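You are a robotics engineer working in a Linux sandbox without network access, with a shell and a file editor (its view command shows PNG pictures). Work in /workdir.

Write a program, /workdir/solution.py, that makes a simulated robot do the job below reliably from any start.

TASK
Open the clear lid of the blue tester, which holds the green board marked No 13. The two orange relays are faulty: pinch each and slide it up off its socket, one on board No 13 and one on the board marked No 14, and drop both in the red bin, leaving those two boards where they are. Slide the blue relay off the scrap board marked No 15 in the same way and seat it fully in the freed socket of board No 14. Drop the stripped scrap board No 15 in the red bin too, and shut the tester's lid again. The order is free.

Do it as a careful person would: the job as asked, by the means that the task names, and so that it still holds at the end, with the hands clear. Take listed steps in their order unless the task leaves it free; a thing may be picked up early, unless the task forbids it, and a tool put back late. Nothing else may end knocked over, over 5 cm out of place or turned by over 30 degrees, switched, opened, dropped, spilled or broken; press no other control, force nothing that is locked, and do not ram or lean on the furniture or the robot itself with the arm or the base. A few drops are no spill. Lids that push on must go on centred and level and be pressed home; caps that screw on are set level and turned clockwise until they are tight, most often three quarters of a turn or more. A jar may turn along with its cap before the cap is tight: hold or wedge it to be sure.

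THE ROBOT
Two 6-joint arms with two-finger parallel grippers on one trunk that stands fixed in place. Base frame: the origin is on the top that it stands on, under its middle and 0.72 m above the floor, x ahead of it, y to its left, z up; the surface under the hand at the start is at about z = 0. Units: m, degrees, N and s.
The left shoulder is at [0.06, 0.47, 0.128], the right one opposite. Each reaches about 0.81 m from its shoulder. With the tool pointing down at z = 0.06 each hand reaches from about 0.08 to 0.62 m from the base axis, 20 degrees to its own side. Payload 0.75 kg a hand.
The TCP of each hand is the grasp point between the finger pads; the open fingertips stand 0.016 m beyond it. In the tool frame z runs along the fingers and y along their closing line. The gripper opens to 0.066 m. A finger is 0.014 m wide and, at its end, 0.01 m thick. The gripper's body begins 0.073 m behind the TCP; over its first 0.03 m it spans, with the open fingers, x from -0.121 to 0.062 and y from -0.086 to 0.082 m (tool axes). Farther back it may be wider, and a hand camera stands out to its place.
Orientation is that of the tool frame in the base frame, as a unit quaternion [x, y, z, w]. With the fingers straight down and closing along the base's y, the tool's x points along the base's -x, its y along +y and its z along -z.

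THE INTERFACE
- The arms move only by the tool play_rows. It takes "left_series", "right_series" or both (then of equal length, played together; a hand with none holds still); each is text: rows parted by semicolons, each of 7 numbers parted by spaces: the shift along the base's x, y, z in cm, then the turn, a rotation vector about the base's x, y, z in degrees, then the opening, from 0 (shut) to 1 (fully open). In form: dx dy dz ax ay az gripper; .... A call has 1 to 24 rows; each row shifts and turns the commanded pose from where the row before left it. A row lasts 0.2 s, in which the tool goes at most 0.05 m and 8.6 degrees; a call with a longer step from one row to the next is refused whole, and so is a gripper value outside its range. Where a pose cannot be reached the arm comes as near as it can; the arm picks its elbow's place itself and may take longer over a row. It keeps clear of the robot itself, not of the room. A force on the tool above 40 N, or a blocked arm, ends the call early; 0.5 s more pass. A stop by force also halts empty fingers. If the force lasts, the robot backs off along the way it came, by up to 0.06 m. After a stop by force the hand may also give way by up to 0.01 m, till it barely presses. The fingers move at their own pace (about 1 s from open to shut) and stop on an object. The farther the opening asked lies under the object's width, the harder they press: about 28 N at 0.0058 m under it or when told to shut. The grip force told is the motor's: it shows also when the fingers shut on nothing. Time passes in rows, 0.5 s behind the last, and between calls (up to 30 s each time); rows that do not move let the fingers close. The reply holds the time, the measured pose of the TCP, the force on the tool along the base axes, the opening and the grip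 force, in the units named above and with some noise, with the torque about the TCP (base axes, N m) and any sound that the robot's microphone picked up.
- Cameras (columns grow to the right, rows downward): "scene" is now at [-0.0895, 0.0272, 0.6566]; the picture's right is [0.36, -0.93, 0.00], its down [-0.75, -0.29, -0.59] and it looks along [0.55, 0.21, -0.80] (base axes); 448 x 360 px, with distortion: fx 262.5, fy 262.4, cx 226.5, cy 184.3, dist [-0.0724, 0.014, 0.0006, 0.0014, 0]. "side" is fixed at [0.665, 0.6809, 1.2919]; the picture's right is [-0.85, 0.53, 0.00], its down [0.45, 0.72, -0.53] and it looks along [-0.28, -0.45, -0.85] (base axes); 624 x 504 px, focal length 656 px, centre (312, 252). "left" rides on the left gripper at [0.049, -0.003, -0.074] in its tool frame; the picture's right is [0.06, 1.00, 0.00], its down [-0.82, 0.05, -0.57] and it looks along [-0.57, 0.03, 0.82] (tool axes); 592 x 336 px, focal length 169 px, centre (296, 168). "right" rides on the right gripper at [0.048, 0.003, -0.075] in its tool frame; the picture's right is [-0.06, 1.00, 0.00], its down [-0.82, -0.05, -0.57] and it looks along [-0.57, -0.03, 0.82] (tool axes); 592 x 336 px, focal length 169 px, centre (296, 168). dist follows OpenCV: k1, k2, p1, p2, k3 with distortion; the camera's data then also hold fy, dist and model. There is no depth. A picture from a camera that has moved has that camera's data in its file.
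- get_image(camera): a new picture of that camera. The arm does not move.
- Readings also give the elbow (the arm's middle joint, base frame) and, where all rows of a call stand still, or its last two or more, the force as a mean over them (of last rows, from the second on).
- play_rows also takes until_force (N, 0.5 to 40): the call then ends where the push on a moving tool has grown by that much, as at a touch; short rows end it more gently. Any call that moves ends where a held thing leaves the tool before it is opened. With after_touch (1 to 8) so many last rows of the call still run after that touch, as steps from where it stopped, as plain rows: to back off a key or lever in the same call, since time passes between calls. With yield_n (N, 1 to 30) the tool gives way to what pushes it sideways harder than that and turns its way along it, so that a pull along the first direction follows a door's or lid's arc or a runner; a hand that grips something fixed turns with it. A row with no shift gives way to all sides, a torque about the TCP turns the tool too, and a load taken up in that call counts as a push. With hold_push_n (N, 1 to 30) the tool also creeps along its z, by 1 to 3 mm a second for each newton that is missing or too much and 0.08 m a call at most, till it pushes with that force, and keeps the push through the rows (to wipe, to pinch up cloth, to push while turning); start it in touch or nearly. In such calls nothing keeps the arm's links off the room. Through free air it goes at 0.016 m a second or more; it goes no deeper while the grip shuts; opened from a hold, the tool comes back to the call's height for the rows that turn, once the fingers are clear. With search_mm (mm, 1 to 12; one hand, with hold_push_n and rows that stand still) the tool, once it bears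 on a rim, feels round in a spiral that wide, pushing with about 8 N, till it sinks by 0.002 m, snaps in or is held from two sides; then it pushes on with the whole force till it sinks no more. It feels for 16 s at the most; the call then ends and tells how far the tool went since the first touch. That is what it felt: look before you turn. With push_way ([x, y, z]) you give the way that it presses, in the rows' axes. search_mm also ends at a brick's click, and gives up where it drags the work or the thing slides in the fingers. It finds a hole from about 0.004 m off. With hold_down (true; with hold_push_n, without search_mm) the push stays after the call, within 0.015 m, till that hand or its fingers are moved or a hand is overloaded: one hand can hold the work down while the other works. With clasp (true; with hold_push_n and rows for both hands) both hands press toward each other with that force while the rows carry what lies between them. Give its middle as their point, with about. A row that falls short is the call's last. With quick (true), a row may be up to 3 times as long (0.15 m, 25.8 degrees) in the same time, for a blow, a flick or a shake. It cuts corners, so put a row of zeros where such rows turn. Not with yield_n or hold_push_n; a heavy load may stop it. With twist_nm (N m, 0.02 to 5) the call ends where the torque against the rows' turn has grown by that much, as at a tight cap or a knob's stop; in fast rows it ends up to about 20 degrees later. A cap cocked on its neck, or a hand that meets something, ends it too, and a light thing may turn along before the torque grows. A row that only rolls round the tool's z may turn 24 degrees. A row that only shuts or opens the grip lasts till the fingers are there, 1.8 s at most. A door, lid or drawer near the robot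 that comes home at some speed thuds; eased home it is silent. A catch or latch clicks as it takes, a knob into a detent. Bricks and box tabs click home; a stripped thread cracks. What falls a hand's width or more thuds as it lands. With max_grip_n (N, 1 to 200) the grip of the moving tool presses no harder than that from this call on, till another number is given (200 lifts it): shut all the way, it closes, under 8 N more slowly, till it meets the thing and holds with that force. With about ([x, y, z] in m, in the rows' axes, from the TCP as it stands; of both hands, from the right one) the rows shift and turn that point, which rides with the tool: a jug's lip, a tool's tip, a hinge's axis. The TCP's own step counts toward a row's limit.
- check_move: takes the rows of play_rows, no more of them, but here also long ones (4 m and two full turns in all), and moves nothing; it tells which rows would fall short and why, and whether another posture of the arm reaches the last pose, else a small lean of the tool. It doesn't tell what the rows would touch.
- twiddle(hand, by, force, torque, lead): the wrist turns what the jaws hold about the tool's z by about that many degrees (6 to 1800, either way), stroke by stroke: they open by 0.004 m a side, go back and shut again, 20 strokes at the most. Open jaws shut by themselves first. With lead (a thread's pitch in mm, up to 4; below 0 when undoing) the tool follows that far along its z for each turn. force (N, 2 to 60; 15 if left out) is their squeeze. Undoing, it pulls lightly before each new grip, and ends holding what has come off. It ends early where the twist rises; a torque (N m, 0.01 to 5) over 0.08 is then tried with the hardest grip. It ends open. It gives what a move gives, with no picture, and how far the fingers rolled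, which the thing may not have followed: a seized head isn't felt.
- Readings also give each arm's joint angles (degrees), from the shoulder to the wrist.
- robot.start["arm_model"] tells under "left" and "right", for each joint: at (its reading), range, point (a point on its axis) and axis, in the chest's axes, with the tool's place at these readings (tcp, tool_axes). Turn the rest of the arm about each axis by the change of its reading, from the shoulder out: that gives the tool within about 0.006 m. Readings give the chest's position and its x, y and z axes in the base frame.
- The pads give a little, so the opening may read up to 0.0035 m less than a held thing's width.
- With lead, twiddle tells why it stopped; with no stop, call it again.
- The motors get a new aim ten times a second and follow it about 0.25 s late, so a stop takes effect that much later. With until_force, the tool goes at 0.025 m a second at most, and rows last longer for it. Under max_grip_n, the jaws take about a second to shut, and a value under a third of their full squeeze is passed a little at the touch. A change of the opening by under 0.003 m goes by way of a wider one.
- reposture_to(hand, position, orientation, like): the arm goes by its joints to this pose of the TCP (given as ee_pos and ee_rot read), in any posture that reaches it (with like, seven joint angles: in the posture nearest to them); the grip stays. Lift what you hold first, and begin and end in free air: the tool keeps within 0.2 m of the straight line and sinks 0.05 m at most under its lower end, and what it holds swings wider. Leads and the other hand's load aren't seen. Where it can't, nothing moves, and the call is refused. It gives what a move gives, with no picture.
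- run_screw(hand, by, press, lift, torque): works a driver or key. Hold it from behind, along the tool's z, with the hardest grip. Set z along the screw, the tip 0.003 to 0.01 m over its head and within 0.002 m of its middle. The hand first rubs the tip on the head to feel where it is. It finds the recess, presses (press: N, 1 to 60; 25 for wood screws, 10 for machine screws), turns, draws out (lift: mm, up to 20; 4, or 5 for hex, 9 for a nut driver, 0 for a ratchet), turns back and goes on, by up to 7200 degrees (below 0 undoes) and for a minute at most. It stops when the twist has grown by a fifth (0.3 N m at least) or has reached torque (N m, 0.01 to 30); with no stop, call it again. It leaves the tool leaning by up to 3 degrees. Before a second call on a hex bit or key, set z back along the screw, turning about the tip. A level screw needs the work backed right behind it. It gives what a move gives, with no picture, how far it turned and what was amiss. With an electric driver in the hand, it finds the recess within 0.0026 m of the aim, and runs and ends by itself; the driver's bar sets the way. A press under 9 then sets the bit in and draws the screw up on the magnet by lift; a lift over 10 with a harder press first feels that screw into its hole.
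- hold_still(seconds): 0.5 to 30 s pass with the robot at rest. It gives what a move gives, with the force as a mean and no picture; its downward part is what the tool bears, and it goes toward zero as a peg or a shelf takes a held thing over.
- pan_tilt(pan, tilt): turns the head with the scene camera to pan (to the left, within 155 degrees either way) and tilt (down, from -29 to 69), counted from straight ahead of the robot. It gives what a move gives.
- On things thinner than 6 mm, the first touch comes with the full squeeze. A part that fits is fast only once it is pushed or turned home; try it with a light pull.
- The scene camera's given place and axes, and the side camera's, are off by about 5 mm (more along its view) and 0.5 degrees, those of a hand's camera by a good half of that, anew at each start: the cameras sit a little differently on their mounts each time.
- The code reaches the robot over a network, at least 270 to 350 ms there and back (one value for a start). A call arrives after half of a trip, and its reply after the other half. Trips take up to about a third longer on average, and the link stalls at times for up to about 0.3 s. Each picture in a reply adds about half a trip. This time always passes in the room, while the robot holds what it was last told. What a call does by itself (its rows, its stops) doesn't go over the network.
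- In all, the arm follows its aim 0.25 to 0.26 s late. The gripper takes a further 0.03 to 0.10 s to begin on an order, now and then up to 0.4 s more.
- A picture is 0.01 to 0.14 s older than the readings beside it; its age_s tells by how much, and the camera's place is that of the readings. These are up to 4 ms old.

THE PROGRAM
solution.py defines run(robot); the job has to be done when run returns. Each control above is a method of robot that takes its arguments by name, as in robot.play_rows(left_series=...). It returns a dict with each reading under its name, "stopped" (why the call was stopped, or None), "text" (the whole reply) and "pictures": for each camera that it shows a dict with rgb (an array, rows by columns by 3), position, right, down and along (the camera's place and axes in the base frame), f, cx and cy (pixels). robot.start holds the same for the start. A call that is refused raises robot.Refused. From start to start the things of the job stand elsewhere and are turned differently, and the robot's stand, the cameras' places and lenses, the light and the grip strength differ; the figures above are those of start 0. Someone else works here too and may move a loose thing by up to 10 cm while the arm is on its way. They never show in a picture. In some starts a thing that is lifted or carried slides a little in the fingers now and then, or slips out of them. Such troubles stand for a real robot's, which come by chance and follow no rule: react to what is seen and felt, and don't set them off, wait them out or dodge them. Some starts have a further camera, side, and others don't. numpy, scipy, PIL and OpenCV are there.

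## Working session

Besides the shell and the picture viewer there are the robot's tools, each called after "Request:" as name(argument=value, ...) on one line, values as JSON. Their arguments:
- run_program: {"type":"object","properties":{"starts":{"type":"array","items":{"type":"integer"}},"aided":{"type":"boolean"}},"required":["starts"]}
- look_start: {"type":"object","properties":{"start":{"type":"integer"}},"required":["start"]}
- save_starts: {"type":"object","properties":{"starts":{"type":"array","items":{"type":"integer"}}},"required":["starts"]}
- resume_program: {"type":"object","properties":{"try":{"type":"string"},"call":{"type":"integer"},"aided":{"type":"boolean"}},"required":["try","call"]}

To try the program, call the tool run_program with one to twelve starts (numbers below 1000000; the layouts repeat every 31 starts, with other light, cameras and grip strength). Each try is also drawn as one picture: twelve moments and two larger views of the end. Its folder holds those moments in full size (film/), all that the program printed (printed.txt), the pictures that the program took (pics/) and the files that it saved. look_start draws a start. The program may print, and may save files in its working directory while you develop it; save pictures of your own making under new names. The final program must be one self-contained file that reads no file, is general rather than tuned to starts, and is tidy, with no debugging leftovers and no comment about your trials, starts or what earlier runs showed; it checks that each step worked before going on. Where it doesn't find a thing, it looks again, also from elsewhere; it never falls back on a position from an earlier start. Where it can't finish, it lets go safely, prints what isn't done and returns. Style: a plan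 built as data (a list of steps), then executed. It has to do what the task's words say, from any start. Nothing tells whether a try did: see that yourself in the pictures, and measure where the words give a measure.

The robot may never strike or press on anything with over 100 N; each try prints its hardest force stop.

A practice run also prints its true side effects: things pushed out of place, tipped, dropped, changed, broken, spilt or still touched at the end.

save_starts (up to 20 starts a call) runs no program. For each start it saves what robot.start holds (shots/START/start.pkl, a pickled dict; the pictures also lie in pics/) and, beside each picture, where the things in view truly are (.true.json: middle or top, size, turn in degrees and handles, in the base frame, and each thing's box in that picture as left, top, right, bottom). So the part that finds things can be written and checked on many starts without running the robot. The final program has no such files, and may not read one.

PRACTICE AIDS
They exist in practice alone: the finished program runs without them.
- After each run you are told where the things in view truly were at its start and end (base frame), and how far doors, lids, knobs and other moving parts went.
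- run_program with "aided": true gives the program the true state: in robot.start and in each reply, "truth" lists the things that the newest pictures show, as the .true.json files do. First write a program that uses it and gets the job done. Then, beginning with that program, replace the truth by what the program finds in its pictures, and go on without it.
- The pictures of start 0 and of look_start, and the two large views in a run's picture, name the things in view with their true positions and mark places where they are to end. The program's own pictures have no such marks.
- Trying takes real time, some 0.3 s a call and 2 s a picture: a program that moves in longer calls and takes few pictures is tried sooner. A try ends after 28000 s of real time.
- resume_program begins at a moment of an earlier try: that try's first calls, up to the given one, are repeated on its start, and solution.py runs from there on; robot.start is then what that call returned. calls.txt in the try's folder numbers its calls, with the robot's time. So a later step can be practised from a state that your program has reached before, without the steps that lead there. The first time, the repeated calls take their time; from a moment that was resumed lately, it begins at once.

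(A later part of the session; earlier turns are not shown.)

```bash
cd /workdir; cat src/d_job.py
```

```text
# ---------------------------------------------------------------- what is known of the bench

HALF_TURN = frame(turn=(0, 0, 180))


def tipped_grips(thing, grips, spin):
    """Grips in a thing's frame, each also leaned and turned half round; upright ones near this spin first."""
    wanted = pointing((0, 0, 0), spin=spin)[:3, 0]
    found = []
    for (rank, grip), lean, twin in itertools.product(enumerate(grips), (0, -15, 15, -30, 30, -42), (0, 180)):
        grip = grip @ frame(turn=(0, 0, twin)) @ frame(turn=(0, lean, 0)) @ frame((-PAD_MIDDLE, 0, 0))
        found.append((20 * rank + abs(lean) - 40 * ((thing @ grip)[:3, 0] @ wanted), grip))
    return [grip for _, grip in sorted(found, key=lambda item: item[0])]


def relay_grips(relay, axes=(1, 2, 0)):
    """Grips from above on a relay that close along those of these axes that lie nearly level."""
    grips = []
    for closing in relay[:3, list(axes)].T:
        if abs(closing[2]) < 0.5:
            across = np.cross(closing, (0, 0, -1)) / np.hypot(*closing[:2])
            grip = relay.copy()
            grip[:3, :3] = np.column_stack([across, closing, np.cross(across, closing)])
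            grips.append(backed(inv(relay) @ grip, np.abs(grip[:3, 2] @ relay[:3, :3]) @ RELAY_HALF - 0.005))
    return tipped_grips(relay, grips, 0)


def bar_grip(tester, angle):
    place = placed(inv(tester) @ lid_pose(tester, angle), (0, 0, 0))
    return backed(tester @ pointing(place, lean=-15 + 22 * angle / LID_OPEN, spin=90), 0.004)


class Bench:
    """Where things are, and the ways of finding that out."""

    def __init__(self, robot):
        self.robot, self.arm = robot, Arm(robot)
        self.told_mount = inv(self.arm.read) @ View(robot.start["pictures"]["left"]).camera
        self.mount = self.told_mount
        self.boards, self.lid = {}, 0.0
        self.sockets = {13: "orange", 14: "orange", 15: "blue"}
        self.bin, self.bin_from_head = None, None
        self.label = None

    def seat(self, number):
        return self.boards[number] @ frame(RELAY_SEAT)

    def blocks(self):
        """All that the hand must keep clear of."""
        blocks = [(np.eye(4), BENCH_BOX), (self.bin, BIN_BOX)]
        blocks += itertools.product(self.boards.values(), [BOARD_BOX, *CAPACITOR_BOXES])
        blocks += [(self.seat(number), RELAY_BOX) for number in self.sockets]
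        blocks += [(self.boards[13], box) for box in TESTER_BOXES]
        return blocks + [(lid_pose(self.boards[13], self.lid), box) for box in LID_BOXES]

    def in_bin(self, pose):
        place = placed(inv(self.bin), pose[:3, 3])
        return (np.abs(place) < (*BIN_HALF, 0.09)).all()

    def hand_view(self):
        view = View(self.robot.get_image(camera="left")["pictures"]["left"])
        self.arm.read = view.camera @ inv(self.told_mount)
        view.camera = self.arm.tool @ self.mount
        return view

    def head_view(self):
        return View(self.robot.get_image(camera="scene")["pictures"]["scene"])

    def look_around(self, likely):
        """Views of the hand camera: from above the places that likely(head's view) gives, then all over."""
        self.arm.glide(self.arm.raised(self.arm.tool))
        for x, y in [*likely(self.head_view()), *LOOKOUTS]:
            self.arm.travel(pointing((np.clip(x + 0.01, 0.18, 0.36), y, 0.21)))
            yield self.hand_view()

    def note_board(self, number, view, pose):
        """Notes a board's pose. Those that stay put lie level, so they also correct the arm's readings."""
        if number != 15:
            tcp = self.arm.tool[:3, 3]
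            fix = frame(tcp, np.degrees(np.cross(pose[:3, 2], (0, 0, 1)))) @ frame(-tcp)
            rise = (CRADLE_HEIGHT if number == 13 else 0) - (fix @ pose)[2, 3]
            self.arm.tilt, self.arm.rise = fix[:3, :3] @ self.arm.tilt, self.arm.rise + rise
            view.camera, pose = (moved(fix, (0, 0, rise)) @ seen for seen in (view.camera, pose))
        self.boards[number] = pose

    def socket_holds(self, view, board):
        """The colour of the relay in a board's socket, or None."""
        top = view.project(placed(board @ frame(RELAY_SEAT), RELAY_LABEL))
        for colour in ("orange", "blue"):
            if (sample(coloured(view, colour), top) > 0.5).mean() > 0.4:
                return colour
        return None

    def identify(self, view, pose, sought):
        """A board's number: by its place if it was seen there, else by the tester and by its relay."""
        for number, known in self.boards.items():
            if np.less(apart(pose, known), (0.03, 12)).all():
                return number
        if sought in self.boards:
            return sought
        if pose[2, 3] > CRADLE_HEIGHT / 2:
            return 13
        return {"orange": 14, "blue": 15}.get(self.socket_holds(view, pose))

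    def search(self, number):
        """Looks for a board anew."""
        def likely(view):
            others = [pose[:2, 3] for other, pose in self.boards.items() if other != number]
            return [place for place in green_places(view, 0.02) if all(norm(place - other) > 0.06 for other in others)]

        for view in self.look_around(likely):
            for z in (0, CRADLE_HEIGHT):
                for place in green_places(view, z):
                    if norm(place - self.arm.tool[:2, 3]) < 0.12:
                        pose = fit_board(view, frame((*place, z)), reach=0.045, turn=180)
                        found = None if pose is None else self.identify(view, pose, number)
                        if found:
                            self.note_board(found, view, pose)
                        if found == number:
                            return
        raise Setback(f"board No {number} was not found")

    def sight(self, number):
        """Measures a board from where the hand is; gives the view."""
        view = self.hand_view()
        pose = fit_board(view, self.boards[number])
        if pose is None:
            self.search(number)
            raise Setback(f"board No {number} did not show where it was last seen")
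        self.note_board(number, view, pose)
        return view

    def see_lid(self):
        """Measures the lid's angle, and leaves the hand before its handle."""
        for _ in range(3):
            self.arm.travel(backed(bar_grip(self.boards[13], self.lid), 0.06))
            angle, expected = fit_lid(self.sight(13), self.boards[13], self.lid), self.lid
            if angle is not None:
                self.lid = angle
                if abs(angle - expected) < 10:
                    return
            self.arm.glide(self.above_lid())
            angle = fit_lid(self.sight(13), self.boards[13], self.lid)
            self.lid = self.lid if angle is None else angle
        raise Setback("the lid's handle was not found")

    def above_lid(self):
        return pointing(placed(self.boards[13], (-0.03, 0, 0.235)), spin=90)

    def watch_bin(self):
        """Follows the bin with the head camera; tells whether it has moved."""
        view = self.head_view()
        if self.bin is not None:
            pose, share = fit_outline(view, coloured(view, "red", behind_arm=True), BIN, self.bin_from_head,
                                      FLAT, (3, 2))
            if share > 0.4 and apart(pose, self.bin_from_head)[0] < 0.008:
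                return False
        pose = find_bin(view)
        for pan in (0, -25, 20):
            if pose is None:
                self.arm.travel(pointing((0.22, 0.3, 0.3)))
                self.robot.pan_tilt(pan=pan, tilt=55)
                pose = find_bin(self.head_view())
        if pose is None:
            raise Setback("the red bin was not found")
        self.bin = pose if self.bin is None else self.bin @ inv(self.bin_from_head) @ pose
        self.bin_from_head = pose
        return True

    def along_bin(self, place):
        """A pose in the bin's frame, turned so that its x points away from the robot."""
        return self.bin @ (np.eye(4) if self.bin[0, 0] > 0 else HALF_TURN) @ frame(place)

    def see_bin(self, colour):
        """Measures the bin with the hand camera above it; gives the area of this colour inside."""
        view = self.hand_view()
        pose, share = fit_outline(view, coloured(view, "red", behind_arm=True), BIN, self.bin,
                                  (0.02, 0.02, 0.003, 0.7, 0.7, 4), (24, 14, 8, 4, 2))
        if share > 0.5:
            self.bin = frame((*pose[:2, 3], 0), (0, 0, heading(pose)))
        return area_in_bin(view, self.bin, colour)

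    def find_stray(self, colour):
        """The pose of a relay that lies neither in the bin nor in its socket, or None."""
        def astray(pose, reach):
            return not self.in_bin(pose) and all(apart(pose, self.seat(number))[0] > reach for number in self.sockets)

        def likely(view):
            here = self.arm.tool[:2, 3]
            places = [view.on_level(middle, 0.04) for _, middle in patches(coloured(view, colour), 25)]
            places = [place[:2] for place in places if norm(place[:2] - here) < 0.35 and astray(frame(place), 0.04)]
            return [here, *sorted(places, key=lambda place: norm(place - here))[:3]]

        for view in self.look_around(likely):
            for pose in find_relays(view, colour):
                if astray(pose, 0.025):
                    return pose
        return None

    def blue_relay(self, view, guess):
        """The blue relay's exact pose if it shows its label about there, or None."""
        outlined, _ = fit_outline(view, coloured(view, "blue"), RELAY, guess,
                                  (0.008, 0.003, 0.008, 2, 5, 2), (16, 10, 5, 2.5))
        for start, twin in itertools.product((guess, outlined), (np.eye(4), HALF_TURN)):
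            pose = fit_label(view, self.label, start @ twin)
            if pose is not None:
                return pose @ twin
        return None


# ---------------------------------------------------------------- the steps

class Job(Bench):
    """Each step goes on from whatever state it finds, so it can be run again after a setback."""

    def __init__(self, robot):
        super().__init__(robot)
        # The carried thing's pose in the tool's frame, and its box.
        self.hold, self.load = None, None
        self.binned = 0.0

    # ---- handling

    def pick(self, pose, grips, jaws, locate, box):
        """Grips a thing by the clearest of these grips; locate(last pose) measures it on the way."""
        arm, blocks, body = self.arm, self.blocks(), self.arm.body(jaws)
        sweep = np.vstack([body, body - (0, 0, 0.03), body - (0, 0, 0.06)])
        grips = sorted(grips, key=lambda grip: round(crowding(placed(pose @ grip, sweep), blocks) / 0.005))
        grip = next((grip for grip in grips[:16] if arm.reaches(arm.raised(arm.tool), arm.raised(pose @ grip),
                                                                backed(pose @ grip, 0.06), pose @ grip)), None)
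        if grip is None:
            raise Setback("no grip is within reach")
        arm.travel(backed(pose @ grip, 0.06))
        arm.grip(jaws)
        for distance in (0.025, 0):
            pose, last = locate(pose), pose
            if not np.less(apart(pose, last), (0.025, 25)).all():
                raise Setback("the thing lies elsewhere than it did")
            arm.settle(backed(pose @ grip, distance), within=0.003 if distance else 0.0015)
        arm.grip(0.0)
        self.hold, self.load = inv(arm.tool) @ pose, box
        start = arm.tool
        for height in (0.004, 0.009, 0.018):
            arm.glide(moved(start, (0, 0, height)), step=0.003)

    def carry(self, goal):
        """Takes the carried thing to a pose of the tool, no higher than it takes to pass all clear."""
        arm, blocks = self.arm, self.blocks()
        body = np.vstack([arm.body(arm.opening / JAW_SPAN), placed(self.hold, lattice(self.load))])
        for height in np.arange(arm.tool[2, 3], TRAVEL_HEIGHT + 0.05, 0.01):
            way = between([arm.raised(arm.tool, height), arm.raised(goal, height)], 0.02)
            if not any(crowding(placed(tool, body), blocks) for tool in way):
                return arm.travel(goal, height)
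        return arm.travel(goal)

    def carry_over_bin(self, aim):
        self.watch_bin()
        for _ in range(3):
            self.carry(aim())
            if not self.watch_bin():
                return
        raise Setback("the red bin does not stay put")

    def let_go(self, room=0.016):
        self.hold = None
        self.arm.grip(min(1.0, (self.arm.opening + room) / JAW_SPAN))

    def regroup(self):
        """Gets clear after a setback, keeping hold of what is still carried."""
        if self.hold is None or self.arm.empty:
            self.let_go(0.024)
        self.arm.glide(self.arm.eased(backed(self.arm.tool, 0.06 if self.hold is None else 0.02)),
                       step=0.015, free=False)

    # ---- relays

    def pull_relay(self, number):
        """Pinches a board's relay and slides it up off its socket."""
        colour = self.sockets[number]

        def locate(_):
            view = self.sight(number)
            if self.socket_holds(view, self.boards[number]) != colour:
                del self.sockets[number]
                raise Setback(f"no {colour} relay shows on board No {number}")
            if colour == "blue":
                self.label = label_of(view, self.seat(number))
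            return self.seat(number)

        try:
            self.pick(self.seat(number), relay_grips(self.seat(number), axes=[1]), 0.85, locate, RELAY_BOX)
        finally:
            if self.arm.jaws == 0:
                del self.sockets[number]
        self.sight(number)
        if (inv(self.seat(number)) @ self.arm.tool @ self.hold)[2, 3] < SOCKET_DEPTH:
            self.arm.glide(moved(self.arm.tool, (0, 0, -0.018)), step=0.003, free=False)
            self.let_go()
            raise Setback(f"board No {number} came up with its relay")

    def pick_stray(self, relay, colour):
        """Picks up a relay that lies loose at about this pose."""
        def locate(last):
            view = self.hand_view()
            return fit_outline(view, coloured(view, colour), RELAY, last, (0.01, 0.01, 0.01, 4, 4, 4),
                               (16, 10, 5, 2.5, 2))[0]

        self.arm.travel(pointing(relay[:3, 3] + (0, 0, 0.09), lean=-25))
        view = self.hand_view()
        relay = min(find_relays(view, colour), key=lambda pose: apart(pose, relay)[0], default=relay)
        self.pick(relay, relay_grips(relay), 1.0, locate, RELAY_BOX)

    # ---- steps

    def survey(self):
        self.arm.grip(1.0)
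        for number in (14, 15, 13):
            if number not in self.boards:
                self.search(number)
        view = self.hand_view()
        brightness = np.maximum(view.rgb, self.robot.start["pictures"]["left"]["rgb"]).max(-1)
        mount = fit_mount(view, self.arm.tool, brightness)
        if mount is None:
            raise Setback("the fingers were not made out")
        self.mount = mount
        self.watch_bin()

    def swing_lid(self, goal):
        arm = self.arm
        arm.travel(self.above_lid())
        arm.grip(0.36)
        self.see_lid()
        tester = self.boards[13]
        arm.settle(bar_grip(tester, self.lid), within=0.002)
        arm.grip(0.0, force=15)
        end = goal if goal else -1.5
        arm.glide(*(bar_grip(tester, angle) for angle in np.linspace(self.lid, end + np.sign(self.lid - end) * 6, 24)))
        arm.glide(bar_grip(tester, end), step=0.002, free=False)
        arm.grip(0.36)
        self.lid = goal
        arm.glide(arm.eased(backed(bar_grip(tester, goal), 0.06)), step=0.015)
        self.see_lid()
        arm.glide(self.above_lid())
        if abs(self.lid - goal) > (5 if goal else 1.5):
            raise Setback(f"the lid stands at {self.lid:.0f} degrees")

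    def scrap_relay(self, number):
        arm, spot = self.arm, 0.015 if self.binned else -0.05

        def over(x, z):
            return self.along_bin((x, 0, 0)) @ pointing((0, 0, z))

        if number in self.sockets:
            if number == 13 and self.lid < LID_OPEN - 10:
                raise Setback("the lid is not open")
            self.pull_relay(number)
        elif self.hold is None:
            stray = self.find_stray("orange")
            if stray is not None:
                self.pick_stray(stray, "orange")
        if self.hold is not None:
            self.carry_over_bin(lambda: over(spot, TRAVEL_HEIGHT))
            self.see_bin("orange")
            arm.glide(arm.eased(over(spot, 0.11)), step=0.02)
            self.let_go(0.012)
        arm.travel(over(0.01, TRAVEL_HEIGHT + 0.02))
        area = self.see_bin("orange")
        if area < self.binned + 0.0005:
            raise Setback("the relay does not show in the bin")
        self.binned = area

    def is_seated(self, number):
        """Whether the blue relay sits fully in a board's socket."""
        self.sockets.pop(number, None)
        self.arm.travel(self.seat(number) @ pointing((0, 0, 0.06)), height=0.08 if self.arm.tool[2, 3] < 0.08 else TRAVEL_HEIGHT)
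        relay = self.blue_relay(self.sight(number), self.seat(number))
        if relay is not None and np.abs(self.foot(number, relay)).max() < 0.0025:
            self.sockets[number] = "blue"
        return number in self.sockets

    def foot(self, number, relay):
        """By how much each corner of a relay's foot is off its place in a board's socket."""
        return placed(inv(self.seat(number)) @ relay, RELAY_FOOT) - RELAY_FOOT

    def move_relay(self, source, target):
        arm = self.arm
        if self.sockets.get(target) == "orange":
            raise Setback(f"the socket of board No {target} is not free")
        if source in self.sockets:
            self.pull_relay(source)
        elif self.hold is None:
            if self.is_seated(target):
                return
            stray = self.find_stray("blue")
            if stray is None:
                raise Setback("the blue relay was not found")
            self.pick_stray(stray, "blue")

        def over(gap):
            return self.seat(target) @ frame((0, 0, gap)) @ inv(self.hold)

        self.carry(over(0.018))
        for _ in range(30):
            relay = self.blue_relay(self.sight(target), arm.tool @ self.hold)
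            if relay is None:
                raise Setback("the blue relay's label does not show")
            self.hold = inv(arm.tool) @ relay
            foot = self.foot(target, relay)
            off, high = np.abs(foot[:, :2]).max(), foot[:, 2].max()
            if off < 0.0025 and high < SOCKET_DEPTH - 0.0012:
                break
            lined_up = off < 0.0008 and high < SOCKET_DEPTH + 0.004
            arm.glide(over(0.003 if lined_up else 0.0083), step=0.003, free=not lined_up)
        else:
            raise Setback("the blue relay does not go into the socket")
        arm.glide(over(-0.003), step=0.002, free=False)
        arm.glide(arm.tool, free=False)
        self.let_go(0.02)
        arm.glide(backed(arm.tool, 0.03), step=0.008)
        if not self.is_seated(target):
            raise Setback("the blue relay is not seated")

    def scrap_board(self, number):
        arm = self.arm
        if number in self.sockets:
            raise Setback(f"board No {number} is not stripped")

        def locate(_):
            self.sight(number)
            return self.boards[number]

        def over(z):
            return self.along_bin((-0.01, 0, z)) @ frame(turn=(0, 0, turn)) @ inv(self.hold)

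        if self.hold is None:
            self.search(number)
            board = self.boards[number]
            if self.in_bin(board):
                return
            grips = tipped_grips(board, [pointing(place, spin=90) for place in CAPACITORS], 90)
            self.pick(board, grips, 0.55, locate, BOARD_BOX)
        turn = -90 if (inv(self.hold)[:3, 0] @ (0, 1, 0)) < 0 else 90
        self.carry_over_bin(lambda: over(0.17))
        board = fit_board(self.hand_view(), arm.tool @ self.hold)
        if board is not None:
            self.hold = inv(arm.tool) @ board
        arm.settle(arm.eased(over(0.15)), within=0.003, step=0.02)
        arm.glide(arm.eased(over(0.09)), step=0.01)
        self.let_go(0.008)
        arm.travel(self.along_bin((0.01, 0, 0)) @ pointing((0, 0, TRAVEL_HEIGHT + 0.02)))
        if self.see_bin("green") < 0.008:
            raise Setback(f"board No {number} does not show in the bin")

    def withdraw(self):
        self.arm.travel(pointing((0.22, 0.3, 0.3)))


PLAN = [
    ("find the boards and the bin", Job.survey, ()),
    ("open the tester's lid", Job.swing_lid, (LID_OPEN,)),
    ("drop the relay of board No 13 in the bin", Job.scrap_relay, (13,)),
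    ("shut the tester's lid", Job.swing_lid, (0,)),
    ("drop the relay of board No 14 in the bin", Job.scrap_relay, (14,)),
    ("seat the blue relay on board No 14", Job.move_relay, (15, 14)),
    ("drop board No 15 in the bin", Job.scrap_board, (15,)),
    ("see that the blue relay is still seated", Job.move_relay, (15, 14)),
    ("take the hand clear", Job.withdraw, ()),
]
TRIES = 6


def run(robot):
    job = Job(robot)
    for name, step, arguments in PLAN:
        print(name)
        for attempt in range(TRIES):
            try:
                if attempt:
                    job.regroup()
                step(job, *arguments)
                break
            except (Setback, robot.Refused) as setback:
                print(f"  setback: {setback}")
        else:
            print(f"NOT DONE: {name}")
            return
```

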